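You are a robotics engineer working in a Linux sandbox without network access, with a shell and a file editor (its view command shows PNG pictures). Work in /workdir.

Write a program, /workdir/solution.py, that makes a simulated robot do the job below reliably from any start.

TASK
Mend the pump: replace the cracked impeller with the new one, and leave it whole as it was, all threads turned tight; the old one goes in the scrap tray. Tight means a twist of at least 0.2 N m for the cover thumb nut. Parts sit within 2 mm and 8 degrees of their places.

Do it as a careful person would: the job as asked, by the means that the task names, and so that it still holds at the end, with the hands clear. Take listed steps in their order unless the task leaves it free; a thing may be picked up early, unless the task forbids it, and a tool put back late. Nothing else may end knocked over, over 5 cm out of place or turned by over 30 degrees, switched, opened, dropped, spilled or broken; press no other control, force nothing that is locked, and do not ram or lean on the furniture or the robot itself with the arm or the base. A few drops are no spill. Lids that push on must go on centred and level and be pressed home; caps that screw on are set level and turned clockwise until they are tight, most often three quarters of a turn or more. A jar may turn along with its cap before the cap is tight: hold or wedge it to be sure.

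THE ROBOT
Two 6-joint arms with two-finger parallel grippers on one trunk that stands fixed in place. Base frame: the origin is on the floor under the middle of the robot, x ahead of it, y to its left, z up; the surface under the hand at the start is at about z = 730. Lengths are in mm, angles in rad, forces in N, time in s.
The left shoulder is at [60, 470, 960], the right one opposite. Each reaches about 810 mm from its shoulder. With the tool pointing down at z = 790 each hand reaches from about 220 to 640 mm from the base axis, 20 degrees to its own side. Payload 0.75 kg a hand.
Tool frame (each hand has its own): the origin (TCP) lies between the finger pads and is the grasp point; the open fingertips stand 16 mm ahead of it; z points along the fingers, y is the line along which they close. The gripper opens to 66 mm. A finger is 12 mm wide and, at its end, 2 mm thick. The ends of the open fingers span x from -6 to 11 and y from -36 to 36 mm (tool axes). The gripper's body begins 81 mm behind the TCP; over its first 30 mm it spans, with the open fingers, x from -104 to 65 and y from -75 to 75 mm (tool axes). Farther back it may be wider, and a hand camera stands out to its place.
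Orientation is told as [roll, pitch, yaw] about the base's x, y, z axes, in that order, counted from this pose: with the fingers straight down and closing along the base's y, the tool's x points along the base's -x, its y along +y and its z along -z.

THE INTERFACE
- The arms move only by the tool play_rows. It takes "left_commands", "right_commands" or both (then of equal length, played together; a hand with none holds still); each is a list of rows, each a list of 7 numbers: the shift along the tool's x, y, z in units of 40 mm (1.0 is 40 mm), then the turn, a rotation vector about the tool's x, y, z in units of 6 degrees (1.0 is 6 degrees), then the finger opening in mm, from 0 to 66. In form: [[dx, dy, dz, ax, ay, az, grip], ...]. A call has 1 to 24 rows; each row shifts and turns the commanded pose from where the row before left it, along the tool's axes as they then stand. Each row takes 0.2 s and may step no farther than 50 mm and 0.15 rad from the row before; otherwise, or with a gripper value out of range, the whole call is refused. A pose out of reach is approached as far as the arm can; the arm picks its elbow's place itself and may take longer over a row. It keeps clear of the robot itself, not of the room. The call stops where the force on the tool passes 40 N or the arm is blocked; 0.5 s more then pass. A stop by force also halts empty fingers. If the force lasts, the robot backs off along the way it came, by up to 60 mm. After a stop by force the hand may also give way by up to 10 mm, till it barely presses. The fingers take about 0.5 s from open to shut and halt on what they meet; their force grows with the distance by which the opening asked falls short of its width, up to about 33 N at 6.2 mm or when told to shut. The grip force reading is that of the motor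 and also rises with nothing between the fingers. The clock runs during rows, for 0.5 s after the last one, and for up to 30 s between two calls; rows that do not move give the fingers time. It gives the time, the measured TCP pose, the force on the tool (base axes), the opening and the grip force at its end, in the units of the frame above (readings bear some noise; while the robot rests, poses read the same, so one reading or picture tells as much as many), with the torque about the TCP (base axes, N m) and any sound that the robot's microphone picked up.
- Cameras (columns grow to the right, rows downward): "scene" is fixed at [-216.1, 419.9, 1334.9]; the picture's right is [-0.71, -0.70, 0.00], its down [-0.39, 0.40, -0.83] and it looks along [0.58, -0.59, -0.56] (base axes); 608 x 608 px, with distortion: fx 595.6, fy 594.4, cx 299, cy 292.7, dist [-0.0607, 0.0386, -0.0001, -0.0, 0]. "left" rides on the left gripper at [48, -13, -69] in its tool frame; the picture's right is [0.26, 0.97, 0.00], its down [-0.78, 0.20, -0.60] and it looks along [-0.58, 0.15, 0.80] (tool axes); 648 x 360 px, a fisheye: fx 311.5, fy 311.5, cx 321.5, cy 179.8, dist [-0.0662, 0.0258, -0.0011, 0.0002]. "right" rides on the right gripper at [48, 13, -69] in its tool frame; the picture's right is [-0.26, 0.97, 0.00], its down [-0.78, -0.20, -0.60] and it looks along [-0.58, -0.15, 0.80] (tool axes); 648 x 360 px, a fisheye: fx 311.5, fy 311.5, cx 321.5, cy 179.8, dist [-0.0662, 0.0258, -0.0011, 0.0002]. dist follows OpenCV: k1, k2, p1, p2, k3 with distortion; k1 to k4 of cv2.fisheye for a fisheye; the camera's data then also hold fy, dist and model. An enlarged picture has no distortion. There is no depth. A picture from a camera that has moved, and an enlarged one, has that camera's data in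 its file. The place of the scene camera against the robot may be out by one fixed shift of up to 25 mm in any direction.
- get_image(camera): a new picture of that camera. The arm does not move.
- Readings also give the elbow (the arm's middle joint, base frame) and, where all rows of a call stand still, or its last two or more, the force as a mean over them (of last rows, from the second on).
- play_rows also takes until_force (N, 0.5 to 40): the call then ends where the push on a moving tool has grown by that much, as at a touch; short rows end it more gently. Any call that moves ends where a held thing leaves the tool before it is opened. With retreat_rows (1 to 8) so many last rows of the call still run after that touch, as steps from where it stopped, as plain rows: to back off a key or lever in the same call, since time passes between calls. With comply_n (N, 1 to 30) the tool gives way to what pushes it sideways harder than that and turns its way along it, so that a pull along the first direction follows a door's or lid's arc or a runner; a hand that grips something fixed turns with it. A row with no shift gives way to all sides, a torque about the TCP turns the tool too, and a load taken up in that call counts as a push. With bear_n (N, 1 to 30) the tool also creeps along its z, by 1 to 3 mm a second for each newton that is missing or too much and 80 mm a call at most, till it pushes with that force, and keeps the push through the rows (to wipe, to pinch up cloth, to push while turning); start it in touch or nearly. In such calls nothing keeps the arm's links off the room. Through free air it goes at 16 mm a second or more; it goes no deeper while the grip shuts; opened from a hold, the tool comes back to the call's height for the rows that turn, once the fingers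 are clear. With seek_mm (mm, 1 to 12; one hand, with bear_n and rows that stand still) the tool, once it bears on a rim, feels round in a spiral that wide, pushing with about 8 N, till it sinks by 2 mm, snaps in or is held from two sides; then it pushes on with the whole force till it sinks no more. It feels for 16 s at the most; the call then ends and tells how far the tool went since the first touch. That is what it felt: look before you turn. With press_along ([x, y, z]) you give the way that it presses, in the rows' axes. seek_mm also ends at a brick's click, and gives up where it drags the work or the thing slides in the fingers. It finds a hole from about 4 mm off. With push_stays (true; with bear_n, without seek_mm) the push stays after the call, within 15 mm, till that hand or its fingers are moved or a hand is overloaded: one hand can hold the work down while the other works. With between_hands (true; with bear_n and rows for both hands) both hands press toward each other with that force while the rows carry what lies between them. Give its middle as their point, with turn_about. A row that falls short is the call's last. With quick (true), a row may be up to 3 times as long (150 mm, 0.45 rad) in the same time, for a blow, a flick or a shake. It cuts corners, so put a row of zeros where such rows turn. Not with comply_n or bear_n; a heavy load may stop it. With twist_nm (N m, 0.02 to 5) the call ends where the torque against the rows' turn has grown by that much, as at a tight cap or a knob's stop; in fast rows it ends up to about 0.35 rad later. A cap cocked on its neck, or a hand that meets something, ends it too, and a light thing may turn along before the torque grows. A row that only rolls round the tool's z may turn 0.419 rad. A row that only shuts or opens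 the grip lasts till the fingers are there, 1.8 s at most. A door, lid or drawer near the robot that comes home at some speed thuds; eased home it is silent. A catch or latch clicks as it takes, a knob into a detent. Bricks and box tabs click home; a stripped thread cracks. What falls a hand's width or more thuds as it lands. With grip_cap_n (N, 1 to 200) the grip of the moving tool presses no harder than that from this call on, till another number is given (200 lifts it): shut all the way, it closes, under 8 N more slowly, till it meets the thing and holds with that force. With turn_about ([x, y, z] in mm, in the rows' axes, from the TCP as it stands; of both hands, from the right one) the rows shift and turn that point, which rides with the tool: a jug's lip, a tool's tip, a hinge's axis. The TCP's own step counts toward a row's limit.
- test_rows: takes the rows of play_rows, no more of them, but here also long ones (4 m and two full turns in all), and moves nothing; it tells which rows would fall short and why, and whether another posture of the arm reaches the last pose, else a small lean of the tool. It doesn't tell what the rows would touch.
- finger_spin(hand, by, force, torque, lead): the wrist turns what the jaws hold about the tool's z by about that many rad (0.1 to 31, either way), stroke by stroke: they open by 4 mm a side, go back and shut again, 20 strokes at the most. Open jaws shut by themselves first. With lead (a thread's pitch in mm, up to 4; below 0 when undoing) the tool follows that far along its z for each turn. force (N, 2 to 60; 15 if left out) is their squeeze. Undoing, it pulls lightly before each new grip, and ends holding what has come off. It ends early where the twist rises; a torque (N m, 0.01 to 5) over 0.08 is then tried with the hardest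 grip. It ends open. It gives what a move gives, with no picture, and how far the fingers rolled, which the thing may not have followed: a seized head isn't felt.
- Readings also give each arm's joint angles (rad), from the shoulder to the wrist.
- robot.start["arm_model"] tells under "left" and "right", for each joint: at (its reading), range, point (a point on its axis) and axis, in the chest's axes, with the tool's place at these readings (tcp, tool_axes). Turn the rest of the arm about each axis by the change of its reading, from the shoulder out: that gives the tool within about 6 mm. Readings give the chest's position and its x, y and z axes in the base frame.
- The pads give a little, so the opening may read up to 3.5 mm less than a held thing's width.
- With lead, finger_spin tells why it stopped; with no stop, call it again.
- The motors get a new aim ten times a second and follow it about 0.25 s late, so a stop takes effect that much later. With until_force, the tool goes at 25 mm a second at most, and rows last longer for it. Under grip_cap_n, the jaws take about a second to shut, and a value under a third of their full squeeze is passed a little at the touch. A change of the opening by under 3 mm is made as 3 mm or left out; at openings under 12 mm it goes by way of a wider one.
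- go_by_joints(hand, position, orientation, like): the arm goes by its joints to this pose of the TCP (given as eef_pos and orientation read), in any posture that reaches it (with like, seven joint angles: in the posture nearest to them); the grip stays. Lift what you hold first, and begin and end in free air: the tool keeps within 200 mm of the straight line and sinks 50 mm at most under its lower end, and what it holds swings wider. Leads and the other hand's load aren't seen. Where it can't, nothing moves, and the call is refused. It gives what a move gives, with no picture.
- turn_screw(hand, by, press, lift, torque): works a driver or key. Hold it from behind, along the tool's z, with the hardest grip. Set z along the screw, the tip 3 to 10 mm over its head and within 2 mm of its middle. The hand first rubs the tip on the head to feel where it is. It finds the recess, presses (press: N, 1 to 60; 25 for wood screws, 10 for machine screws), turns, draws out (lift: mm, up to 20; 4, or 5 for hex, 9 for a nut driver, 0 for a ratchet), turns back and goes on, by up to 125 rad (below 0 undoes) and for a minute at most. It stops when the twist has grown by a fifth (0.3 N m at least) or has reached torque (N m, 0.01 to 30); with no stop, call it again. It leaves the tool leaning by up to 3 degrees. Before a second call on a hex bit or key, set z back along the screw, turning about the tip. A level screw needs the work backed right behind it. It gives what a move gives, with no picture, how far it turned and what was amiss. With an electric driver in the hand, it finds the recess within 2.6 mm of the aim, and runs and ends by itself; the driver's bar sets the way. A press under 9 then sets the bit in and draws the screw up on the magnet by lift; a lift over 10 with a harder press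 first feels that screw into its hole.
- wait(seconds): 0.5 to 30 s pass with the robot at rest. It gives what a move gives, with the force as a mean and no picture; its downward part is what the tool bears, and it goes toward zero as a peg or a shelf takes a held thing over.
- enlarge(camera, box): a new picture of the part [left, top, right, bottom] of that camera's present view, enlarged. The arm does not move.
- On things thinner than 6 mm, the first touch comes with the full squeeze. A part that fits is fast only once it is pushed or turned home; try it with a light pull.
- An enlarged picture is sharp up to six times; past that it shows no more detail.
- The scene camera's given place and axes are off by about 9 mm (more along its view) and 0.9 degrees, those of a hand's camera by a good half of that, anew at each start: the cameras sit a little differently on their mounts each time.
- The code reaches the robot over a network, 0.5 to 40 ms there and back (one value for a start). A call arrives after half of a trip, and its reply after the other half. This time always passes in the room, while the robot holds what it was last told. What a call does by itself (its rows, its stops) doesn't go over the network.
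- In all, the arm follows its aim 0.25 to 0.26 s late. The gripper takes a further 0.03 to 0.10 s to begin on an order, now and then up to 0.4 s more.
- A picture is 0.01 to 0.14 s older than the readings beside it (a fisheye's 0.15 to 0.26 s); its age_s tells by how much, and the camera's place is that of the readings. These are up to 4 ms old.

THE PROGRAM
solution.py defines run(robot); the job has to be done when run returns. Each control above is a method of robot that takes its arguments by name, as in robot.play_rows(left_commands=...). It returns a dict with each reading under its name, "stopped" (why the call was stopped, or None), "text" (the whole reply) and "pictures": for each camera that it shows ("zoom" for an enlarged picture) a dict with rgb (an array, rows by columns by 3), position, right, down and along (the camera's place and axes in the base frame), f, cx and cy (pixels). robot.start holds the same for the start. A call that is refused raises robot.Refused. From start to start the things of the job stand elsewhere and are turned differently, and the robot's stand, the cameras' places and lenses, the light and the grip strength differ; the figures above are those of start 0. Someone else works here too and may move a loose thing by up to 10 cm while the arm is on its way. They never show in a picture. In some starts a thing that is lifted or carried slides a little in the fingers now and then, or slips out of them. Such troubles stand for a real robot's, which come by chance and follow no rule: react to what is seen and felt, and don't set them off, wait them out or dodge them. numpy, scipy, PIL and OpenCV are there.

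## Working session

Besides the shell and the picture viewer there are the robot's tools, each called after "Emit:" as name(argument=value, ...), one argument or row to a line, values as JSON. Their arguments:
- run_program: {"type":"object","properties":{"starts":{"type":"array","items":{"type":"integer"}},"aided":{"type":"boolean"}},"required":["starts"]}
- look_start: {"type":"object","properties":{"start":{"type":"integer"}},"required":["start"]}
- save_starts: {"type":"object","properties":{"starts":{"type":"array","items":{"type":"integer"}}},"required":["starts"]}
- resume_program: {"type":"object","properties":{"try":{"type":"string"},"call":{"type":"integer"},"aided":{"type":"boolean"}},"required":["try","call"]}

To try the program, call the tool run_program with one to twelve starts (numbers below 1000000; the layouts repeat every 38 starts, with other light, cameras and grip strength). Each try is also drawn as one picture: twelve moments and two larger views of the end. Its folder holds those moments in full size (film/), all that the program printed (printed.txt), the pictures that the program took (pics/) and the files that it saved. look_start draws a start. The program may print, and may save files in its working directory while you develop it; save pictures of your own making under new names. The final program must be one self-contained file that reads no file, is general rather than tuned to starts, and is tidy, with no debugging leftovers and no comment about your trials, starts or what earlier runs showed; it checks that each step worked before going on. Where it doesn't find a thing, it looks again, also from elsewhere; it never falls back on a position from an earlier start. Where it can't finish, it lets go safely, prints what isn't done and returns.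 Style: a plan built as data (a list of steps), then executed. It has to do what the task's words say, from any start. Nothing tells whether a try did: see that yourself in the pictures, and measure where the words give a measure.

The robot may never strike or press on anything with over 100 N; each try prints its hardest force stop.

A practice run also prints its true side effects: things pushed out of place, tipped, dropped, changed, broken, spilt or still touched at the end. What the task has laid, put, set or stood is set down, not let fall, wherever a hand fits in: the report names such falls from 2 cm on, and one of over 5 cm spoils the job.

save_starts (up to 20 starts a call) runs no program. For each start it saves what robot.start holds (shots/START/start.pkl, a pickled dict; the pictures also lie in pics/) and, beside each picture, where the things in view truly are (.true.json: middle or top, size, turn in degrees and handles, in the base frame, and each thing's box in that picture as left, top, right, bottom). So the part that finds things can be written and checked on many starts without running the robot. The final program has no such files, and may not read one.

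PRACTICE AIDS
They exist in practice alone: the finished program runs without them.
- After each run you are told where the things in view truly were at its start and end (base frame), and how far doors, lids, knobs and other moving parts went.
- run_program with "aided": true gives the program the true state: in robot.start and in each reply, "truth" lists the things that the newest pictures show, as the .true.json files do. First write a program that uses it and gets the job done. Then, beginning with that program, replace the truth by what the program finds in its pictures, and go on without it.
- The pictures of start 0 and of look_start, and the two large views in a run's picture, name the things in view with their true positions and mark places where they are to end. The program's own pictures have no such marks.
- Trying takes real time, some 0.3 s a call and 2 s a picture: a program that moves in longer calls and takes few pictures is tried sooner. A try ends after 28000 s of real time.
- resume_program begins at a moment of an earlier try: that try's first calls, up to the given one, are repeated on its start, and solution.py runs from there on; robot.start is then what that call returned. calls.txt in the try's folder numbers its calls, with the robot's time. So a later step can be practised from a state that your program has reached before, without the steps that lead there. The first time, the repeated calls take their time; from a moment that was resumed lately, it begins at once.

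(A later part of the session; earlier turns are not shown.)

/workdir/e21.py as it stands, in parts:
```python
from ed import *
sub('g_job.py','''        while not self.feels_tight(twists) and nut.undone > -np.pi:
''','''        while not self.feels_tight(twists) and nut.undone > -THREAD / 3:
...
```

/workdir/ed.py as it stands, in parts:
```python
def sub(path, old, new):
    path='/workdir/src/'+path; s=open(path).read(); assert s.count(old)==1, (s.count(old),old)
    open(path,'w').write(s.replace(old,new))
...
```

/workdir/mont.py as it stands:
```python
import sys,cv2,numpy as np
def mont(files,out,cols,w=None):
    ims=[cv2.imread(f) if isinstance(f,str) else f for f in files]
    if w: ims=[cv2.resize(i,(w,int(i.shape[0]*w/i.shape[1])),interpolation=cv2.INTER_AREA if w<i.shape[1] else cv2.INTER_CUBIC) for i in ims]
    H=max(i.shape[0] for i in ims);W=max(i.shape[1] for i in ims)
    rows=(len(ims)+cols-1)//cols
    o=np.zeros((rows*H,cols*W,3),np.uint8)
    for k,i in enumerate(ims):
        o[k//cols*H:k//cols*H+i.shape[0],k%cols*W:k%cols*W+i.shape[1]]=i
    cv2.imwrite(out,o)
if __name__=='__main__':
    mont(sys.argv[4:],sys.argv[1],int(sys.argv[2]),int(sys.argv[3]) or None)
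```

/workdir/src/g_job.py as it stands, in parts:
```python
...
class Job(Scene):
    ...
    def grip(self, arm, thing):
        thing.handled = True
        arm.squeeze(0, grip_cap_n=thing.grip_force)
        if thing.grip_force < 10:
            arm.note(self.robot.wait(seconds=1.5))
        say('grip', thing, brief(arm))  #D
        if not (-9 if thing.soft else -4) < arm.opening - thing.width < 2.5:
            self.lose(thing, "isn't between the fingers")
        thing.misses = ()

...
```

```bash
cd /workdir && cat devtools.py mkstate.py; ls runs | tail -8; ls runs/045*; grep -n "" runs/045*/dev.txt | cut -c1-220 | tail -70
```

```text
import pickle, time, os, glob, json
np.set_printoptions(precision=2,suppress=True,linewidth=200)
_out=None; _spy=None
def say(*a):
    global _out
    if _out is None: _out=open('dev.txt','w')
    print(f'[{_spy.n} {_spy.t:.0f}s]' if _spy else '',*[round(x,2) if isinstance(x,float) else x for x in a],file=_out,flush=True)
def _raw(f):
    d=json.load(open(f[:-4]+'.json')); d['rgb']=cv2.imread(f)[...,::-1].copy(); return d
class Spy:
    def __init__(s,robot,resume=None):
        global _spy
        _spy=s; s._r=robot; s.Refused=robot.Refused; s.n=0; s.t=0; s.old=[]; s.f=open('log.pkl','wb'); s.known={}; s.truth=None
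        s.start=robot.start
        if resume:
            e=pickle.load(open(f'/workdir/runs/{resume[0]}/log.pkl','rb')); s.start=dict(e['r'])
            s.start['pictures']={k:dict(v,rgb=cv2.imdecode(v['rgb'],1)) for k,v in e['pics'].items()}
        s._add('start',{},s.start)
        if resume: s.n=resume[1]
    def _add(s,name,kw,r):
        rr={k:v for k,v in r.items() if k!='pictures'}; s.t=r.get('time_s',s.t); s.truth=r.get('truth') or s.truth
        pics={k:dict(v,rgb=cv2.imencode('.png',v['rgb'])[1]) for k,v in (r.get('pictures') or {}).items()}
        pickle.dump(dict(n=s.n,name=name,kw=kw,r=rr,pics=pics,state=state_of(_job) if pics and _job else None),s.f); s.f.flush()
    def __getattr__(s,name):
        def f(**kw):
            s.n+=1
            r=getattr(s._r,name)(**kw); s._add(name,kw,r); return r
        return f
_job=None
def state_of(job):
    return dict(arms=[{k:(v.name if k=='held' and v else v) for k,v in vars(a).items() if k not in('robot','reply')} for a in job.arms],
                things=[{k:v for k,v in vars(t).items() if k in('seated','lost','pose','undone','handled','misses')} for t in job.things])
def load_state(job,st):
    for t,d in zip(job.things,st['things']): vars(t).update(d)
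    for a,d in zip(job.arms,st['arms']):
        vars(a).update(d); a.held=next((t for t in job.things if t.name==d['held']),None)
def dev_robot(robot): return Spy(robot,RESUME)
def dev_plan(job,plan):
    global _job
    _job=job
    if RESUME:
        st=pickle.load(open(f'/workdir/runs/{RESUME[0]}/state{RESUME[1]}.pkl','rb')); load_state(job,st)
        plan=plan[len(plan)-st['left']:]
    if STEPS: 
        global _cut
        _cut=max(len(plan)-STEPS,0); plan=plan[:STEPS]
    if 'experiment' in globals(): plan=[('experiment',experiment,job)]
    return plan
_cut=0
def dev_done(job,plan):
    st=state_of(job); st['left']=len(plan)-1+_cut; pickle.dump(st,open(f'state{_spy.n}.pkl','wb')); say('DONE',plan[0][0],'cpu',time.process_time())
_names={'left thumb nut':'cover thumb nut','right thumb nut':'cover thumb nut','cover':'pump cover'}
def truth_of(thing):
    c=[t for t in _spy.truth or [] if t['name']==_names.get(thing.name,thing.name)]
    if not c: return ''
    arm=_job.holder(thing); P=arm.pose@arm.hold if arm else thing.pose
    t=min(c,key=lambda t:np.linalg.norm(np.array(t['centre'])-P[:3,3]))
    return f"T({t['centre'][0]:.0f},{t['centre'][1]:.0f},{t['centre'][2]:.0f} y{wrap(t['yaw']+90,360):.0f} t{t['tilt']})"
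def pose_text(P): return f"({P[0,3]:.1f},{P[1,3]:.1f},{P[2,3]:.1f} y{np.degrees(yaw_of(P)):.1f} t{np.degrees(tilt_of(P)):.1f})"
def report(job,arm,picture,fit,name,ok):
    cam=arm.true_pose(arm.joints,fit.errors)@arm.mount; d=six_of(inv(arm.pose)@arm.true_pose(arm.joints,fit.errors))/spread(1,1)
    th=next((t for t in job.things[1:] if t.name in name),None)
    say(arm.name[0],name,'OK' if ok else 'no',f'{fit.support:.2f}/{fit.seen:.0f}','arm',d.round(1),pose_text(cam@fit.pose) if name!='pump' else '',truth_of(th) if th else '')
    _draw(picture,fit)
def report_hold(job,arm,picture,fit):
    H=arm.mount@fit.pose; w=carry(H,UP*arm.held.attitude.waist)
    say(arm.name[0],'hold',arm.held,f'{fit.support:.2f}/{fit.seen:.0f}','waist',w.round(1),'change',(turn_of(H@inv(arm.hold))*57.3).round(1),pose_text(arm.pose@H),truth_of(arm.held),'open',arm.opening)
    _draw(picture,fit)
def _draw(p,fit):
    p.fits=getattr(p,'fits',[])+[fit]; draw(p,p.fits,'')
def draw(p,fits,name,sc=2):
    if _spy.old: return
    im=cv2.resize(np.clip(p.rgb[...,::-1]*170,0,255).astype(np.uint8),None,fx=sc,fy=sc,interpolation=cv2.INTER_CUBIC)
    for f in fits:
        if not hasattr(f,'misses'): continue
        px=p.project(carry(f.pose,f.edges.points))
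        for q,m,c in zip(px,f.misses,f.clear):
            cv2.circle(im,tuple(np.round(((q+.5)*sc-.5)*16).astype(int)),16,(0,255,0) if c>.25 and abs(m)<1.2 else (255,0,255),-1,cv2.LINE_AA,4)
    cv2.putText(im,f'{_spy.n} {name}',(10,30),0,1,(0,255,255),2)
    cv2.imwrite(f'fit{_spy.n:04d}.jpg',im)
def brief(a):
    r,h=a.reply,a.name
    return f"F={r[h+'_ft_force']} M={r[h+'_moment']} open={r[h+'_opening']} ff={r[h+'_finger_force']} lag={(a.lag*1000).round()}"
from dv import *
run,n,left=sys.argv[1],int(sys.argv[2]),int(sys.argv[3])
L={e['n']:e for e in loadlog('runs/'+run)}; st=L[n]['state']; st['left']=left
pickle.dump(st,open(f'runs/{run}/state{n}.pkl','wb'))
043_start76
043_start81
043_start83
043_start84
043_start88
043_start99
044_start76
045_start76
calls.txt
dev.txt
film
film.png
fit0205.jpg
fit0208.jpg
fit0216.jpg
fit0229.jpg
fit0232.jpg
fit0235.jpg
fit0240.jpg
fit0243.jpg
fit0257.jpg
fit0260.jpg
fit0264.jpg
fit0267.jpg
log.pkl
pics
printed.txt
solution.py
state271.pkl
26:[229 371s] r spot new impeller [371. -20. 767.] no 0.28/47 arm [-0. -0. -0.  0.  0. -0.] (367.2,-11.8,767.4 y150.2 t136.9) T(268,-246,751 y-113 t138)
27:[229 371s] r spot new impeller [ 270. -187.  767.] no 0.09/94 arm [-0. -0. -0. -0.  0. -0.] (267.9,-192.7,767.4 y-161.8 t136.9) T(268,-246,751 y-113 t138)
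28:[229 371s] r spot new impeller [381.  -3. 767.] no 0.32/61 arm [-0. -0. -0.  0.  0. -0.] (364.4,-1.4,767.4 y-42.6 t136.9) T(268,-246,751 y-113 t138)
29:[229 371s] r spot new impeller [348.   7. 847.] no 0.25/97 arm [-0. -0. -0. -0.  0.  0.] (333.0,-3.2,847.4 y-67.1 t136.9) T(268,-246,751 y-113 t138)
30:[232 383s] r pump OK 0.88/231 arm [ 0.4  0.3 -0.3  0.   0.1 -0. ]  
31:[232 383s] r spot new impeller [351.  48. 782.] no 0.15/33 arm [-0.  0.  0.  0. -0. -0.] (359.2,53.3,782.0 y6.8 t0.0) T(268,-246,751 y-113 t138)
32:[232 383s] r spot new impeller [351.  48. 796.] no 0.17/46 arm [ 0. -0. -0. -0. -0. -0.] (347.5,43.5,796.0 y19.4 t0.0) T(268,-246,751 y-113 t138)
33:[232 383s] r spot new impeller [351.  48. 810.] no 0.22/48 arm [ 0.  0.  0.  0. -0. -0.] (358.3,47.4,810.0 y8.6 t0.0) T(268,-246,751 y-113 t138)
34:[232 383s] r spot new impeller [ 251. -222.  730.] no 0.16/180 arm [-0.  0. -0.  0. -0. -0.] (246.5,-219.9,730.0 y1.3 t0.0) T(268,-246,751 y-113 t138)
35:[232 383s] r spot new impeller [349.  14. 730.] no 0.90/5 arm [0. 0. 0. 0. 0. 0.] (354.8,32.5,730.0 y25.3 t0.0) T(268,-246,751 y-113 t138)
36:[232 383s] r spot new impeller [ 287. -237.  755.] no 0.28/119 arm [ 0. -0.  0. -0. -0.  0.] (285.2,-241.0,755.4 y177.3 t90.0) T(268,-246,751 y-113 t138)
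37:[232 383s] r spot new impeller [ 334. -158.  755.] no 0.25/123 arm [ 0. -0. -0.  0. -0.  0.] (340.0,-159.8,755.4 y155.2 t90.0) T(268,-246,751 y-113 t138)
38:[232 383s] r spot new impeller [ 360. -180.  755.] no 0.30/93 arm [-0. -0. -0.  0. -0. -0.] (357.2,-176.3,755.4 y-28.5 t90.0) T(268,-246,751 y-113 t138)
39:[232 383s] r spot new impeller [ 302. -240.  767.] OK 0.89/105 arm [-0.   0.  -0.1  0.  -0.  -0. ] (282.4,-240.6,767.4 y-165.5 t136.9) T(268,-246,751 y-113 t138)
40:[232 383s] r spot new impeller [386.  10. 767.] no 0.54/91 arm [ 0. -0.  0. -0. -0. -0.] (382.9,-0.0,766.5 y-179.0 t126.1) T(268,-246,751 y-113 t138)
41:[232 383s] r spot new impeller [ 283. -205.  767.] no 0.10/130 arm [ 0.  0.  0. -0.  0.  0.] (286.7,-215.7,767.4 y143.8 t136.9) T(268,-246,751 y-113 t138)
42:[232 383s] r spot new impeller [322.  -2. 767.] no 0.36/46 arm [-0. -0. -0.  0.  0. -0.] (329.4,9.0,767.4 y-101.1 t136.9) T(268,-246,751 y-113 t138)
43:[235 391s] r pump OK 0.88/73 arm [ 0.  -0.3  0.3  0.2  0.1 -0. ]  
44:[235 391s] r spot new impeller [ 282. -241.  767.] OK 0.92/161 arm [-0.  -0.  -0.4  0.   0.   0. ] (282.0,-241.2,767.3 y-165.6 t137.0) T(268,-246,751 y-113 t138)
45:[235 391s] r spot new impeller [351.  48. 782.] no 0.00/0 arm [0. 0. 0. 0. 0. 0.] (350.7,47.7,782.0 y-9.1 t0.0) T(268,-246,751 y-113 t138)
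46:[235 391s] r spot new impeller [351.  48. 796.] no 0.00/0 arm [0. 0. 0. 0. 0. 0.] (350.7,47.7,796.0 y-9.1 t0.0) T(268,-246,751 y-113 t138)
47:[235 391s] r spot new impeller [351.  48. 810.] no 0.00/0 arm [0. 0. 0. 0. 0. 0.] (350.7,47.7,810.0 y-9.1 t0.0) T(268,-246,751 y-113 t138)
48:[235 391s] r spot new impeller [ 246. -248.  730.] no 0.13/230 arm [-0. -0.  0. -0. -0. -0.] (241.7,-248.8,730.0 y-15.8 t0.0) T(268,-246,751 y-113 t138)
49:[235 391s] r spot new impeller [ 283. -236.  755.] no 0.26/166 arm [ 0. -0. -0.  0.  0.  0.] (286.7,-239.3,755.4 y-163.8 t90.0) T(268,-246,751 y-113 t138)
50:[235 391s] r spot new impeller [ 298. -176.  755.] no 0.18/52 arm [ 0. -0.  0. -0.  0.  0.] (303.3,-170.3,755.4 y-53.9 t90.0) T(268,-246,751 y-113 t138)
51:[235 391s] r spot new impeller [ 293. -261.  767.] OK 0.78/159 arm [ 0.  -0.1 -0.2  0.  -0.  -0. ] (281.3,-241.5,767.9 y142.8 t139.2) T(268,-246,751 y-113 t138)
52:[235 391s] r spot new impeller [ 295. -166.  767.] no 0.18/48 arm [ 0. -0. -0. -0. -0.  0.] (304.4,-156.1,767.4 y-105.2 t136.9) T(268,-246,751 y-113 t138)
53:[235 391s] r spot new impeller [ 294. -268.  767.] no 0.09/152 arm [ 0. -0. -0. -0.  0.  0.] (301.7,-260.9,767.4 y-11.7 t136.9) T(268,-246,751 y-113 t138)
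54:[235 391s] r spot new impeller [ 259. -195.  767.] no 0.11/158 arm [ 0.  0. -0.  0.  0.  0.] (270.5,-194.9,767.4 y-167.6 t136.9) T(268,-246,751 y-113 t138)
55:[235 391s] choose new impeller 291.16 ('right', '(229.0,-147.3,767.4 y-0.0 t136.9)', 'leans', array([0., 0.]))
56:[240 404s] r pump no 0.76/3 arm [-0.1 -0.  -0.   0.  -0.  -0. ]  
57:[240 404s] r resight new impeller OK 0.84/205 arm [-0.  -0.   0.   0.1 -0.2 -0. ] (282.6,-241.0,767.3 y-165.6 t137.1) T(268,-246,751 y-113 t138)
58:[243 406s] r pump no 0.00/0 arm [0. 0. 0. 0. 0. 0.]  
59:[243 406s] r resight new impeller OK 0.79/225 arm [ 0.1 -0.1  0.4  0.1 -0.2 -0. ] (282.6,-240.5,767.4 y-165.5 t137.1) T(268,-246,751 y-113 t138)
60:[248 412s]    settled 4 [-0.12  0.12 -0.36] [ 0.1  -0.21  0.16]
61:[250 416s] grip new impeller F=[0.9, 1.3, 0.2] M=[-0.07, 0.09, 0.0] open=22.2 ff=3.0 lag=[ -3.   5.  12.  -3. -13.   6.]
62:[250 416s] TROUBLE lay aside the new impeller isn't between the fingers
63:[257 429s] r pump no 0.94/36 arm [-0.  -0.2  0.   0.1  0.   0.1]  
64:[257 429s] r spot new impeller [351.  48. 782.] no 0.00/0 arm [0. 0. 0. 0. 0. 0.] (350.7,47.7,782.0 y-165.5 t0.0) T(269,-246,751 y-110 t138)
65:[257 429s] r spot new impeller [351.  48. 796.] no 0.00/0 arm [0. 0. 0. 0. 0. 0.] (350.7,47.7,796.0 y-165.5 t0.0) T(269,-246,751 y-110 t138)
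66:[257 429s] r spot new impeller [351.  48. 810.] no 0.00/0 arm [0. 0. 0. 0. 0. 0.] (350.7,47.7,810.0 y-165.5 t0.0) T(269,-246,751 y-110 t138)
67:[257 429s] r spot new impeller [ 249. -252.  730.] no 0.10/194 arm [-0. -0. -0.  0. -0. -0.] (245.5,-253.2,730.0 y-144.1 t0.0) T(269,-246,751 y-110 t138)
68:[257 429s] r spot new impeller [ 287. -241.  755.] no 0.33/150 arm [ 0. -0. -0.  0.  0.  0.] (288.4,-237.9,755.4 y-162.6 t90.0) T(269,-246,751 y-110 t138)
69:[257 429s] r spot new impeller [ 375. -182.  755.] no 0.17/131 arm [-0. -0. -0.  0. -0.  0.] (368.0,-183.1,755.4 y-56.6 t90.0) T(269,-246,751 y-110 t138)
70:[257 429s] r spot new impeller [ 298. -130.  755.] no 0.41/68 arm [-0. -0. -0.  0. -0.  0.] (295.5,-129.6,755.4 y-72.9 t90.0) T(269,-246,751 y-110 t138)
71:[257 429s] r spot new impeller [ 299. -237.  767.] OK 0.93/131 arm [-0.1 -0.1 -0.3 -0.  -0.  -0. ] (283.4,-239.3,767.3 y-162.0 t137.0) T(269,-246,751 y-110 t138)
72:[257 429s] r spot new impeller [360. -22. 767.] no 0.36/32 arm [-0.  -0.1 -0.   0.  -0.   0. ] (346.6,-18.3,767.4 y0.9 t136.9) T(269,-246,751 y-110 t138)
73:[257 429s] r spot new impeller [363. -39. 767.] no 0.23/40 arm [ 0.  -0.1  0.1  0.   0.   0. ] (360.7,-20.1,767.4 y-101.6 t136.9) T(269,-246,751 y-110 t138)
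74:[257 429s] r spot new impeller [ 283. -203.  767.] no 0.06/123 arm [ 0.  0. -0. -0. -0. -0.] (287.0,-207.6,767.4 y147.5 t136.9) T(269,-246,751 y-110 t138)
75:[260 437s] r pump OK 0.81/63 arm [ 0.  -0.1  0.   0.   0.   0. ]  
76:[260 437s] r spot new impeller [ 283. -239.  767.] OK 0.94/166 arm [-0.  -0.  -0.4 -0.   0.1  0. ] (283.3,-239.9,767.3 y-162.0 t137.0) T(269,-246,751 y-110 t138)
77:[260 437s] r spot new impeller [351.  48. 782.] no 0.00/0 arm [0. 0. 0. 0. 0. 0.] (350.7,47.7,782.0 y-165.5 t0.0) T(269,-246,751 y-110 t138)
78:[260 437s] r spot new impeller [351.  48. 796.] no 0.00/0 arm [0. 0. 0. 0. 0. 0.] (350.7,47.7,796.0 y-165.5 t0.0) T(269,-246,751 y-110 t138)
79:[260 437s] r spot new impeller [351.  48. 810.] no 0.00/0 arm [11.3 -3.2 -2.  -1.  -1.4 -0.2] (340.5,35.3,807.5 y179.6 t0.9) T(269,-246,751 y-110 t138)
80:[260 437s] r spot new impeller [ 247. -252.  730.] no 0.10/238 arm [-0. -0.  0.  0. -0. -0.] (244.5,-253.3,730.0 y-170.7 t0.0) T(269,-246,751 y-110 t138)
81:[260 437s] r spot new impeller [ 287. -243.  755.] no 0.26/167 arm [ 0.  -0.  -0.1 -0.   0.   0. ] (288.0,-238.5,755.4 y-162.4 t90.0) T(269,-246,751 y-110 t138)
82:[260 437s] r spot new impeller [ 296. -257.  767.] no 0.15/159 arm [-0. -0.  0.  0. -0. -0.] (287.3,-249.5,767.4 y146.6 t136.9) T(269,-246,751 y-110 t138)
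83:[260 437s] r spot new impeller [ 263. -165.  767.] no 0.11/47 arm [ 0. -0.  0.  0. -0. -0.] (260.9,-149.2,767.4 y-112.5 t136.9) T(269,-246,751 y-110 t138)
84:[260 437s] r spot new impeller [ 299. -256.  767.] no 0.08/169 arm [-0. -0. -0.  0.  0. -0.] (297.3,-256.5,767.4 y-35.8 t136.9) T(269,-246,751 y-110 t138)
85:[260 437s] r spot new impeller [ 288. -215.  767.] no 0.11/155 arm [ 0.  0. -0. -0.  0.  0.] (289.2,-216.1,767.4 y37.3 t136.9) T(269,-246,751 y-110 t138)
86:[260 437s] choose new impeller 291.28 ('right', '(229.0,-147.3,767.4 y-0.0 t136.9)', 'leans', array([0., 0.]))
87:[264 448s] r pump no 0.00/0 arm [0. 0. 0. 0. 0. 0.]  
88:[264 448s] r resight new impeller OK 0.85/203 arm [-0.   0.   0.1  0.1 -0.2 -0. ] (283.8,-239.5,767.3 y-162.0 t137.1) T(269,-246,751 y-110 t138)
89:[267 451s] r pump no 0.00/0 arm [0. 0. 0. 0. 0. 0.]  
90:[267 451s] r resight new impeller OK 0.83/223 arm [ 0.1 -0.1  0.5  0.1 -0.2 -0. ] (283.8,-238.9,767.4 y-161.9 t137.1) T(269,-246,751 y-110 t138)
91:[269 454s]    settled 1 [-2.68 -1.42 -2.65] [-0.47  0.44  0.04]
92:[271 457s] grip new impeller F=[-0.3, 0.5, 1.9] M=[0.02, -0.05, 0.06] open=23.8 ff=2.4 lag=[-2.  9.  9. -8. -3.  7.]
93:[271 457s] TROUBLE lay aside the new impeller isn't between the fingers
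94:[271 457s] RESULT False T(274,-242,751 y-110 t138)
95:[271 457s] DONE experiment cpu 28.42
```

```bash
cd /workdir && cat runs/045*/calls.txt | tail -110 | cut -c1-150
```

```text
162 284.1 s play_rows
163 285.1 s wait
164 285.1 s get_image
165 286.8 s play_rows
166 288.3 s play_rows
167 289.4 s play_rows
168 291.1 s play_rows
169 292.1 s wait
170 292.1 s get_image
171 294.1 s play_rows
172 297.8 s play_rows
173 300.8 s play_rows
174 301.8 s wait
175 301.8 s get_image
176 303.4 s play_rows
177 304.4 s wait
178 304.5 s get_image
179 306.1 s play_rows
180 307.3 s play_rows
181 308.4 s play_rows
182 311.1 s play_rows
183 312.4 s play_rows
184 313.4 s wait
185 313.4 s get_image
186 314.8 s play_rows
187 317.1 s play_rows
188 318.1 s wait
189 318.1 s get_image
190 319.9 s play_rows
191 321.8 s play_rows
192 322.8 s wait
193 322.8 s get_image
194 324.5 s play_rows
195 326.0 s play_rows
196 327.1 s play_rows
197 328.8 s play_rows
198 329.8 s wait
199 329.8 s get_image
200 331.7 s play_rows
201 334.2 s play_rows
202 336.6 s play_rows
203 337.7 s play_rows
204 338.7 s wait
205 338.7 s get_image
206 340.4 s play_rows
207 341.4 s wait
208 341.4 s get_image
209 343.1 s play_rows
210 344.2 s play_rows
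211 346.6 s play_rows
212 348.6 s wait
213 350.3 s play_rows
214 352.4 s play_rows
215 353.4 s wait
216 353.4 s get_image
217 355.7 s play_rows
218 357.6 s play_rows
219 358.7 s play_rows
220 360.2 s wait
221 361.3 s play_rows
222 363.3 s wait
223 365.4 s wait
224 366.5 s play_rows
225 366.5 s get_image
226 367.6 s play_rows
227 370.0 s play_rows
228 371.0 s wait
229 371.0 s get_image
230 381.8 s play_rows
231 382.8 s wait
232 382.8 s get_image
233 390.1 s play_rows
234 391.1 s wait
235 391.1 s get_image
236 400.4 s play_rows
237 401.1 s play_rows
238 402.6 s play_rows
239 403.6 s wait
240 403.6 s get_image
241 405.0 s play_rows
242 406.0 s wait
243 406.0 s get_image
244 407.7 s play_rows
245 408.8 s play_rows
246 409.9 s play_rows
247 411.0 s play_rows
248 412.2 s play_rows
249 414.3 s play_rows
250 416.3 s wait
251 418.3 s wait
252 420.4 s wait
253 421.5 s play_rows
254 423.6 s play_rows
255 428.3 s play_rows
256 429.3 s wait
257 429.3 s get_image
258 436.1 s play_rows
259 437.1 s wait
260 437.1 s get_image
261 445.7 s play_rows
262 447.2 s play_rows
263 448.2 s wait
264 448.3 s get_image
265 449.7 s play_rows
266 450.7 s wait
267 450.7 s get_image
268 452.4 s play_rows
269 453.5 s play_rows
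270 455.1 s play_rows
271 457.1 s wait
```

```bash
cd /workdir && cp -r src src_v11 && cat > e22.py <<'EOF'
from ed import *
sub('g_job.py', """        if not (-9 if thing.soft else -4) < arm.opening - thing.width < 2.5:
""", """        least, most = (-9, 9 if thing.fallen else 2.5) if thing.soft else (-4, 2.5)
        if not least < arm.opening - thing.width < most:
""")
EOF
python e22.py && python mkstate.py 045_start76 235 5 && python build.py dev 045_start76 235 steps=1
```

```text
1802 lines
```

Emit:
resume_program(
  try="045_start76",
  call=235,
  aided=true,
)

```text
start 76: the program ran to its end; ended at 1589 s after 780 calls; force stops 0; side effects: none; picture: runs/046_start76/film.png
truly, at the start (base frame, mm): new impeller middle [271.0, -202.0, 752.0], turned 128.0 degrees; pump cover middle [350.0, 45.0, 821.0], turned -90.0 degrees; cover thumb nut middle [350.0, 99.0, 822.0], turned -90.0 degrees; cover thumb nut middle [350.0, -9.0, 822.0], turned -90.0 degrees; pump scrap top [340.0, 195.0, 734.0], turned -90.0 degrees; scrap tray middle [340.0, 195.0, 741.0], turned -90.0 degrees; black lead boot middle [425.0, -381.0, 754.0], turned 0.0 degrees; leaflet middle [639.0, 18.0, 856.0], turned -82.0 degrees; black coil lead middle [540.0, -381.0, 752.0]; red lead boot middle [425.0, -443.0, 754.0], turned 0.0 degrees
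truly, at the end (base frame, mm): new impeller middle [242.0, -113.0, 755.0], turned -61.0 degrees; pump cover middle [362.0, -178.0, 741.0], turned -30.0 degrees; cover thumb nut middle [268.0, -45.0, 737.0], turned -105.0 degrees; cover thumb nut middle [375.0, -103.0, 737.0], turned 162.0 degrees; cracked impeller middle [339.0, 195.0, 756.0], turned -90.0 degrees; pump scrap top [340.0, 195.0, 734.0], turned -90.0 degrees; black lead boot middle [425.0, -381.0, 754.0], turned 0.0 degrees; red lead boot middle [425.0, -443.0, 754.0], turned 0.0 degrees; red lead boot middle [425.0, -505.0, 754.0], turned 0.0 degrees; scrap tray middle [340.0, 195.0, 741.0], turned -90.0 degrees; black coil lead middle [540.0, -381.0, 752.0]; red spark plug lead middle [558.0, -443.0, 750.0]; red spark plug lead middle [558.0, -505.0, 750.0]
Trying to fit the new impeller: the new impeller can't be laid aside.
Trying to fit the new impeller: the new impeller can't be laid aside.
Trying to fit the new impeller: the new impeller can't be laid aside.
Trying to fit the new impeller: the new impeller can't be laid aside.
Not done: fit the new impeller.
```

```bash
cd /workdir && grep -v " spot \| pump " runs/046*/dev.txt | cut -c1-220 | head -90
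```

```text
[244 414s] choose new impeller inf None
[244 414s] choose new impeller 361.08 ('right', '(236.0,-113.7,770.2 y30.0 t144.4)', 'leans', array([0.  , 0.13]))
[249 426s] r resight new impeller OK 0.83/204 arm [-0.   0.   0.1  0.1 -0.2 -0. ] (282.4,-241.0,767.3 y-165.6 t137.0) T(268,-246,751 y-113 t138)
[252 428s] r resight new impeller OK 0.82/223 arm [ 0.1 -0.1  0.4  0.1 -0.2 -0. ] (282.5,-240.7,767.4 y-165.5 t137.1) T(268,-246,751 y-113 t138)
[257 434s]    settled 4 [-0.26  0.11  0.46] [ 0.01 -0.23  0.24]
[259 438s] grip new impeller F=[0.0, -0.8, -0.6] M=[0.02, 0.02, 0.01] open=23.0 ff=2.0 lag=[-0. -1. 10. -3. -5.  8.]
[263 443s] r hold new impeller 0.43/190 waist [ 3.8 -0.  12.1] change [-2.5 -1.8  0. ] (285.1,-241.6,880.4 y-166.0 t135.4) T(272,-248,867 y-114 t137) open 23.0
[263 443s] choose new impeller 354.67 ('right', '(236.0,-113.7,770.2 y30.0 t144.4)', 'leans', array([0.  , 0.13]))
[267 452s] r hold new impeller 0.48/203 waist [ 4.2 -0.4 12.5] change [-1.9 -1.1  0.6] (233.9,-115.7,792.9 y29.0 t143.4) T(244,-111,777 y85 t143) open 23.0
[269 455s] down new impeller -1.69 F=[-3.6, -7.9, 3.8] M=[-0.18, 0.15, 0.01] open=23.0 ff=2.0 lag=[  4.  10.   6.   9. -15.   3.]
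[273 459s] r resight new impeller OK 0.84/216 arm [-0.2  0.1  0.2  0.  -0.1  0. ] (232.4,-116.9,767.4 y31.5 t137.0) T(245,-111,751 y83 t138)
[273 459s] choose new impeller 348.35 ('right', '(232.6,-115.6,767.4 y30.0 t136.9)', 'leans', array([0.3, 0.3]))
[279 470s] r resight new impeller OK 0.78/298 arm [ 0.3 -0.   0.8  0.1  0.  -0. ] (232.4,-117.0,767.5 y31.1 t137.0) T(245,-111,751 y83 t138)
[282 472s] r resight new impeller OK 0.70/135 arm [-0.  0.  0.  0.  0.  0.] (232.5,-116.7,767.8 y32.0 t138.4) T(245,-111,751 y83 t138)
[284 479s]    settled 1 [-0.31 -0.56  0.36] [ 0.17 -0.22  0.07]
[286 483s] grip new impeller F=[1.0, 2.6, 0.0] M=[-0.17, 0.15, 0.01] open=19.1 ff=4.4 lag=[-0. -8. 13.  8. -8.  2.]
[290 487s] r hold new impeller 0.70/88 waist [ 2.4 -0.  10.9] change [ 0.1  0.7 -0.4] (232.1,-117.0,881.0 y32.3 t138.3) T(244,-111,864 y84 t138) open 19.1
[290 487s] choose new impeller 342.09 ('right', '(232.6,-115.6,767.4 y30.0 t136.9)', 'leans', array([0.34, 0.31]))
[293 491s] r hold new impeller 0.56/103 waist [ 2.4 -0.  10.8] change [ 0.  -0.2  0.1] (233.6,-114.4,792.9 y30.0 t136.9) T(246,-109,776 y81 t136) open 19.1
[295 494s] down new impeller 0.18 F=[-2.9, -5.5, 7.1] M=[-0.21, 0.1, 0.06] open=19.5 ff=5.3 lag=[  3.  16.   8.   8. -15.  -4.]
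[299 498s] r resight new impeller OK 0.74/140 arm [ 0.1  0.   0.   0.   0.1 -0. ] (232.8,-115.0,767.4 y29.5 t137.0) T(246,-110,751 y82 t138)
[299 498s] choose new impeller 288.98 ('right', '(223.6,-120.8,755.4 y30.0 t90.0)', 'leans', array([0.66, 0.16]))
[304 504s] r resight new impeller OK 0.78/210 arm [ 0.3  0.   0.5  0.1  0.1 -0.1] (233.4,-114.6,767.5 y29.0 t137.0) T(246,-110,751 y81 t138)
[307 507s] r resight new impeller OK 0.72/166 arm [ 0.1  0.   0.1  0.1  0.  -0.1] (233.2,-114.6,767.5 y29.0 t137.0) T(246,-110,751 y81 t138)
[309 510s]    settled 1 [-0.65  0.58  0.48] [ 0.03 -0.16  0.04]
[311 514s] grip new impeller F=[-0.3, 0.2, -0.6] M=[-0.07, 0.11, 0.03] open=23.0 ff=1.9 lag=[ -1. -12.  15.   5. -10.   3.]
[315 519s] r hold new impeller 0.56/100 waist [ 3.   0.  11.8] change [ 0.1  1.1 -0.5] (233.4,-115.1,878.9 y29.0 t136.5) T(247,-110,863 y80 t136) open 23.0
[315 519s] choose new impeller 257.77 ('right', '(223.6,-120.8,755.4 y30.0 t90.0)', 'leans', array([0.68, 0.14]))
[320 525s] r hold new impeller 0.53/122 waist [ 2.9  0.2 11.8] change [-0.   0.5 -0.1] (224.5,-120.5,780.7 y29.8 t89.4) T(243,-111,781 y28 t89) open 23.0
[322 529s] down new impeller -1.18 F=[-2.6, -6.7, 6.9] M=[-0.22, 0.14, -0.05] open=23.4 ff=2.4 lag=[  4.  12.   8.   4. -14.   5.]
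[326 532s] r resight new impeller OK 0.61/162 arm [ 0.2  0.1  0.2 -0.   0.  -0. ] (222.6,-122.1,755.4 y29.3 t90.0) T(241,-114,755 y30 t90)
[326 532s] choose new impeller 258.97 ('right', '(223.6,-120.8,755.4 y30.0 t90.0)', 'leans', array([0., 0.]))
[329 539s] r resight new impeller OK 0.69/172 arm [-0.  -0.   0.1  0.   0.  -0. ] (222.6,-122.2,755.4 y29.0 t90.0) T(241,-114,755 y30 t90)
[332 545s] r resight new impeller OK 0.74/172 arm [ 0.  0.  0. -0. -0. -0.] (222.4,-122.2,755.4 y29.0 t90.0) T(241,-114,755 y30 t90)
[338 553s]    settled 5 [-0.56 -0.14 -0.03] [ 0.47 -0.23  0.38]
[340 557s] grip new impeller F=[1.3, 1.5, 0.5] M=[-0.03, -0.05, 0.03] open=22.6 ff=2.6 lag=[ 1. -5.  8.  4. -7.  7.]
[344 562s] r hold new impeller 0.55/128 waist [ 2.2  0.1 11.6] change [ 0.2  0.5 -0.8] (222.2,-122.4,869.1 y29.2 t89.8) T(241,-114,871 y30 t90) open 22.6
[344 562s] choose new impeller 253.3 ('right', '(223.6,-120.8,755.4 y30.0 t90.0)', 'leans', array([0.02, 0.02]))
[347 565s] r hold new impeller 0.51/135 waist [ 2.   0.3 11.9] change [-0.1 -0.5 -0. ] (224.1,-119.5,780.7 y30.0 t90.2) T(243,-110,782 y30 t90) open 22.6
[349 568s] down new impeller -1.34 F=[1.2, 2.2, 7.0] M=[-0.23, 0.15, 0.0] open=23.0 ff=3.2 lag=[  4.  11.  20.   2. -14.   8.]
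[353 572s] r resight new impeller OK 0.68/178 arm [-0.   0.1  0.1  0.  -0.  -0. ] (223.7,-119.9,755.4 y29.6 t90.0) T(243,-111,755 y30 t90)
[353 572s] choose new impeller 258.99 ('right', '(223.6,-120.8,755.4 y30.0 t90.0)', 'leans', array([0., 0.]))
[356 579s] r resight new impeller OK 0.71/172 arm [-0.  -0.   0.1  0.   0.   0. ] (224.0,-120.3,755.4 y29.5 t90.0) T(243,-111,755 y30 t90)
[359 582s] r resight new impeller OK 0.65/166 arm [-0.  0.  0.  0. -0. -0.] (224.0,-120.0,755.4 y29.6 t90.0) T(243,-111,755 y30 t90)
[361 589s]    settled 1 [-0.63 -0.78  0.59] [-0.14  0.08  0.18]
[363 592s] grip new impeller F=[1.0, 1.7, -1.2] M=[-0.2, 0.06, 0.03] open=22.2 ff=3.4 lag=[-1. -6.  9.  7. -3. -4.]
[367 597s] r hold new impeller 0.53/137 waist [ 1.9  0.2 11.6] change [ 0.2  0.4 -0.6] (221.8,-125.6,867.8 y30.2 t90.4) T(240,-116,869 y31 t91) open 22.2
[367 597s] choose new impeller 253.31 ('right', '(223.6,-120.8,755.4 y30.0 t90.0)', 'leans', array([0.01, 0.01]))
[370 600s] r hold new impeller 0.46/136 waist [ 1.8  0.4 11.7] change [-0.1 -0.6 -0.1] (224.7,-119.1,780.9 y30.2 t90.5) T(243,-109,781 y30 t90) open 22.2
[372 604s] down new impeller -1.06 F=[-3.2, -5.7, 4.6] M=[-0.23, 0.02, 0.03] open=22.2 ff=3.3 lag=[-4. 13.  3.  9. -8. -6.]
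[376 608s] r resight new impeller OK 0.70/171 arm [-0.   0.1  0.  -0.   0.  -0. ] (225.1,-118.7,755.4 y29.2 t90.0) T(244,-110,755 y30 t90)
[376 608s] choose new impeller 258.99 ('right', '(223.6,-120.8,755.4 y30.0 t90.0)', 'leans', array([0., 0.]))
[379 610s] r resight new impeller OK 0.71/170 arm [-0.  -0.   0.1  0.   0.   0. ] (225.1,-118.9,755.4 y29.2 t90.0) T(244,-110,755 y30 t90)
[382 613s] r resight new impeller OK 0.76/168 arm [0.  0.  0.1 0.  0.  0. ] (225.0,-118.8,755.4 y29.2 t90.0) T(244,-110,755 y30 t90)
[385 617s]    settled 2 [0.09 0.31 0.37] [-0.27  0.05 -0.21]
[387 620s] grip new impeller F=[0.8, 2.8, 0.9] M=[-0.01, 0.04, -0.02] open=23.0 ff=2.1 lag=[-3. -9. 10.  9. -2. -8.]
[391 625s] r hold new impeller 0.59/124 waist [ 3.2  0.2 11.6] change [ 0.2  0.5 -0.3] (224.6,-120.6,870.9 y29.9 t89.6) T(244,-112,872 y30 t90) open 23.0
[391 625s] choose new impeller 253.18 ('right', '(223.6,-120.8,755.4 y30.0 t90.0)', 'leans', array([0.01, 0.01]))
[394 628s] r hold new impeller 0.54/128 waist [ 3.1  0.4 11.7] change [ 0.  -0.1  0.2] (223.9,-121.6,780.3 y29.7 t89.9) T(243,-112,782 y30 t90) open 23.0
[396 632s] down new impeller -0.88 F=[0.9, -0.8, 6.5] M=[-0.23, 0.16, 0.0] open=23.0 ff=2.6 lag=[  0.  15.  12.   8. -12.   2.]
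[400 636s] r resight new impeller OK 0.72/179 arm [-0.   0.   0.1 -0.   0.  -0. ] (224.4,-120.4,755.4 y30.0 t90.0) T(243,-112,755 y30 t90)
[400 636s] choose new impeller 258.99 ('right', '(223.6,-120.8,755.4 y30.0 t90.0)', 'leans', array([0., 0.]))
[403 638s] r resight new impeller OK 0.61/170 arm [ 0.  -0.   0.2 -0.   0.   0. ] (224.3,-120.7,755.5 y29.8 t90.0) T(243,-112,755 y30 t90)
[406 645s] r resight new impeller OK 0.71/168 arm [-0.  0. -0.  0.  0. -0.] (224.3,-120.5,755.4 y29.8 t90.0) T(243,-112,755 y30 t90)
[407 647s]    settled 0 [-0.08  0.31  0.2 ] [ 0.07 -0.1   0.03]
[409 650s] grip new impeller F=[-0.4, -0.3, 0.1] M=[-0.04, 0.08, -0.01] open=23.4 ff=1.8 lag=[-1. -5.  3.  9.  1. -1.]
[413 655s] r hold new impeller 0.58/130 waist [ 2.4  0.1 11.6] change [ 0.2  0.1 -0.1] (223.6,-119.8,871.1 y29.9 t90.2) T(243,-111,872 y30 t90) open 23.4
[413 655s] choose new impeller 253.4 ('right', '(223.6,-120.8,755.4 y30.0 t90.0)', 'leans', array([0., 0.]))
[416 658s] r hold new impeller 0.61/127 waist [ 2.5 -0.6 11.1] change [-2.2  1.8 -2.5] (225.3,-119.6,778.5 y32.3 t88.4) T(244,-110,780 y30 t90) open 23.4
[418 662s] down new impeller -0.52 F=[-3.9, -4.9, 4.6] M=[-0.2, 0.11, -0.02] open=23.8 ff=2.5 lag=[-3. 19. -4.  4. -6.  1.]
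[422 666s] r resight new impeller OK 0.64/182 arm [ 0.1  0.1  0.1  0.   0.  -0. ] (222.6,-120.1,755.4 y27.1 t90.0) T(242,-112,755 y28 t90)
[422 666s] choose new impeller 258.94 ('right', '(223.6,-120.8,755.4 y30.0 t90.0)', 'leans', array([0., 0.]))
[425 672s] r resight new impeller OK 0.70/169 arm [-0.   0.   0.1  0.   0.   0. ] (222.6,-120.0,755.4 y27.2 t90.0) T(242,-112,755 y28 t90)
[428 679s] r resight new impeller OK 0.67/170 arm [ 0.  -0.   0.1  0.  -0.   0. ] (222.5,-120.3,755.4 y27.2 t90.0) T(242,-112,755 y28 t90)
[432 688s]    settled 3 [-0.43 -0.17  1.15] [ 0.18 -0.08 -0.13]
[434 692s] grip new impeller F=[-1.1, -1.2, 0.3] M=[-0.03, -0.02, 0.02] open=22.2 ff=3.0 lag=[ 1. -2.  2.  2.  0.  6.]
[438 696s] r hold new impeller 0.57/128 waist [ 2.3  0.1 10.9] change [ 0.2  1.1 -0.8] (222.4,-121.2,868.5 y28.0 t89.1) T(242,-113,870 y28 t90) open 22.2
[438 696s] choose new impeller 253.52 ('right', '(223.6,-120.8,755.4 y30.0 t90.0)', 'leans', array([0.02, 0.02]))
[441 700s] r hold new impeller 0.43/138 waist [ 2.3 -0.1 10.8] change [-0.   0.8 -0.6] (223.7,-119.4,780.4 y30.3 t89.0) T(243,-110,782 y31 t91) open 22.2
[443 704s] down new impeller -0.96 F=[1.2, 1.6, 6.0] M=[-0.28, 0.09, 0.04] open=22.2 ff=3.6 lag=[-3. 20.  7. 10. -3. -2.]
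[447 707s] r resight new impeller OK 0.68/172 arm [ 0.   0.1  0.1 -0.   0.  -0. ] (223.3,-119.5,755.4 y29.4 t90.0) T(242,-111,755 y30 t90)
[447 707s] TROUBLE fit the new impeller the new impeller can't be laid aside
[450 717s] choose new impeller inf None
[450 717s] choose new impeller 258.98 ('right', '(223.6,-120.8,755.4 y30.0 t90.0)', 'leans', array([0., 0.]))
[453 719s] r resight new impeller OK 0.67/168 arm [-0.  -0.   0.1  0.   0.   0. ] (223.6,-119.9,755.4 y29.4 t90.0) T(242,-111,755 y30 t90)
[456 726s] r resight new impeller OK 0.69/169 arm [-0.  0. -0.  0.  0. -0.] (223.6,-119.6,755.4 y29.5 t90.0) T(242,-111,755 y30 t90)
[460 735s]    settled 3 [-0.49 -0.49 -0.23] [ 0.41 -0.1  -0.08]
[462 740s] grip new impeller F=[-1.1, -1.8, -0.3] M=[0.11, -0.1, 0.04] open=23.8 ff=2.2 lag=[-3. -6.  7.  3. -1. -4.]
[466 744s] r hold new impeller 0.58/126 waist [ 2.3  0.1 11.7] change [ 0.2  0.2 -0.1] (222.3,-121.1,869.3 y29.6 t90.2) T(241,-112,870 y30 t90) open 23.8
[466 744s] choose new impeller 253.48 ('right', '(223.6,-120.8,755.4 y30.0 t90.0)', 'leans', array([0.01, 0.01]))
```

View /workdir/runs/046_start76/film.png

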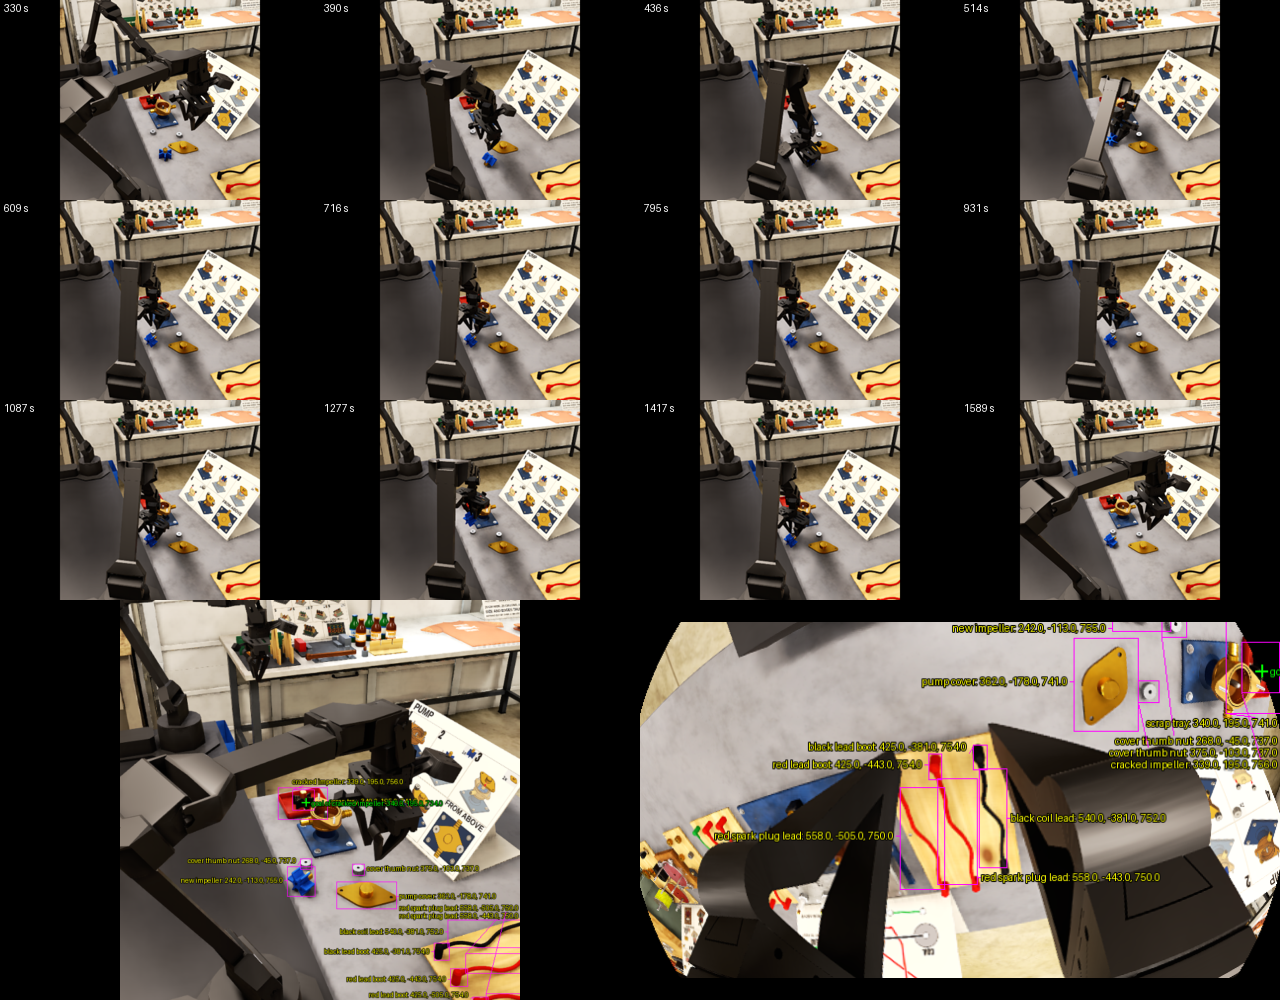

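```bash
cd /workdir && cat dv.py; cat t50.py | head -40
```

```text
import glob,json,pickle,sys,copy,time
from mont import mont
def say(*a): pass
for f in sorted(glob.glob('src/[a-y]_*.py')): exec(compile(open(f).read(),f,'exec'))
np.set_printoptions(precision=2,suppress=True,linewidth=200)
def loadraw(f):
    d=json.load(open(f[:-4]+'.json')); d['rgb']=cv2.imread(f)[...,::-1].copy(); return d
def loadpic(f):
    d=loadraw(f); p=Picture(d); p.raw=d['rgb']; return p
def loadlog(d):
    f=open(d+'/log.pkl','rb'); L=[]
    while True:
        try: e=pickle.load(f)
        except Exception: break
        L+= e if isinstance(e,list) else [e]
    return L
class FakeRobot:
    def __init__(s,d,L=None):
        s.start=dict((L or loadlog(d))[0]['r']); s.start['pictures']={h:loadraw(f'{d}/pics/000_{h}.png') for h in('left','right','scene')}
shifted=placed
def draw(p,fits,sc=2,box=None):
    im=cv2.resize(p.raw[...,::-1],None,fx=sc,fy=sc,interpolation=cv2.INTER_CUBIC)
    for f in fits:
        if not hasattr(f,'misses'): continue
        px=p.project(carry(f.pose,f.edges.points))
        for q,m,c in zip(px,f.misses,f.clear):
            cv2.circle(im,tuple(np.round(((q+.5)*sc-.5)*16).astype(int)),16,(0,255,0) if c>.25 and abs(m)<1.2 else (255,0,255),-1,cv2.LINE_AA,4)
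    if box: im=im[box[1]*sc:box[3]*sc,box[0]*sc:box[2]*sc]
    return im
def classim(p):
    pal=np.array([[160,160,160],[0,200,255],[255,80,0],[0,0,255],[0,0,0],[0,0,0],[0,0,0],[0,0,0]],np.float32)
    return (p.colours@pal).clip(0,255).astype(np.uint8)
def plot(series,size=(520,400),title=''):
    im=np.full((size[1],size[0],3),255,np.uint8); A=np.vstack([np.c_[x,y] for x,y in series]); lo,hi=A.min(0),A.max(0); hi=np.maximum(hi,lo+1e-9)
    f=lambda p:(int(45+(p[0]-lo[0])/(hi[0]-lo[0])*(size[0]-60)),int(size[1]-25-(p[1]-lo[1])/(hi[1]-lo[1])*(size[1]-45)))
    for k in(0,1):
        st=10**np.floor(np.log10((hi[k]-lo[k])/2)); st*=1 if (hi[k]-lo[k])/st<10 else 2
        for v in np.arange(np.ceil(lo[k]/st),hi[k]/st)*st:
            a,b=(lo.copy(),hi.copy()); a[k]=b[k]=v; cv2.line(im,f(a),f(b),(120,)*3 if abs(v)<1e-9 else (225,)*3)
            cv2.putText(im,'%g'%round(v,5),(f(a)[0]-10,size[1]-8) if k==0 else (2,f(a)[1]+4),0,.38,(0,0,0))
    C=[(255,0,0),(0,140,0),(0,0,255),(200,0,200),(0,160,200),(0,0,0),(160,160,0),(100,100,255)]
    for i,(x,y) in enumerate(series):
        for p in zip(x,y): cv2.circle(im,f(p),2,C[i%8],-1)
    cv2.putText(im,title,(50,13),0,.45,(0,0,0)); return im
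def logpic(e):
    v=list(e['pics'].values())[0]; d=dict(v,rgb=cv2.imdecode(v['rgb'],1)); p=Picture(d); p.raw=d['rgb']; return p
def wire(p,polys,pose,im=None,sc=1,col=(0,255,0)):
    if im is None: im=cv2.resize(p.raw[...,::-1],None,fx=sc,fy=sc,interpolation=cv2.INTER_CUBIC)
    for P in polys:
        px=(p.project(carry(pose,P))+.5)*sc-.5
        cv2.polylines(im,[np.round(px*16).astype(np.int32)],True,col,1,cv2.LINE_AA,4)
    return im
def ring(o,z): return np.c_[o,np.full(len(o),z)]
def fake(L):
    R=FakeRobot.__new__(FakeRobot); R.start=dict(L[0]['r']); R.start['pictures']={k:dict(v,rgb=cv2.imdecode(v['rgb'],1)) for k,v in L[0]['pics'].items()}; return R
def tpose(t): return upright(np.array(t['centre'])-[0,0,t['size'][2]/2],np.radians(t['yaw']+90))
def joblog(d):
    L=loadlog(d); job=Job(fake(L)); return {e['n']:e for e in L},job
def at(job,L,n):
    "the job's state when picture n was taken"
    e=L[n]; st=e['state']
    for t,d in zip(job.things,st['things']): vars(t).update(d)
    for a,d in zip(job.arms,st['arms']):
        vars(a).update(d); a.held=next((t for t in job.things if t.name==d['held']),None)
    return job.arms[e['kw']['camera']=='right'],logpic(e)
for _n in('report','report_hold','truth_of','brief','dev_done'): globals()[_n]=lambda *a:''
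from dv import *
run,a,b=sys.argv[1],int(sys.argv[2]),int(sys.argv[3]); h=sys.argv[4]
L,job=joblog('runs/'+run)
n0=max(n for n in L if n<=a and L[n]['state']); at(job,L,n0); arm=job.arms[h=='right']
# errors after that picture: take them from the next state
n1=min(n for n in L if n>n0 and L[n]['state']); st=L[n1]['state']['arms'][h=='right']; arm.errors=st['errors'].copy()
nut=job.nuts[int(sys.argv[5])]; S=job.seat_of(nut)
for n in range(n0+1,b+1):
    e=L[n]; r=e['r']
    if h+'_eef_pos' not in r: continue
    arm.note(r)
    if n<a: continue
    P=inv(S)@arm.pose; tip=carry(P,(0.4,0,16))
    rows=e['kw'].get(h+'_commands',[])
    print(n,len(rows),'tip',tip.round(1),'zaxis',np.degrees(P[:2,2]).round(1),'roll',round(arm.joints[5],2),'F',r[h+'_ft_force'],'M',r[h+'_moment'],'open',r[h+'_opening'],(r.get('stopped') or '')[:20])
```

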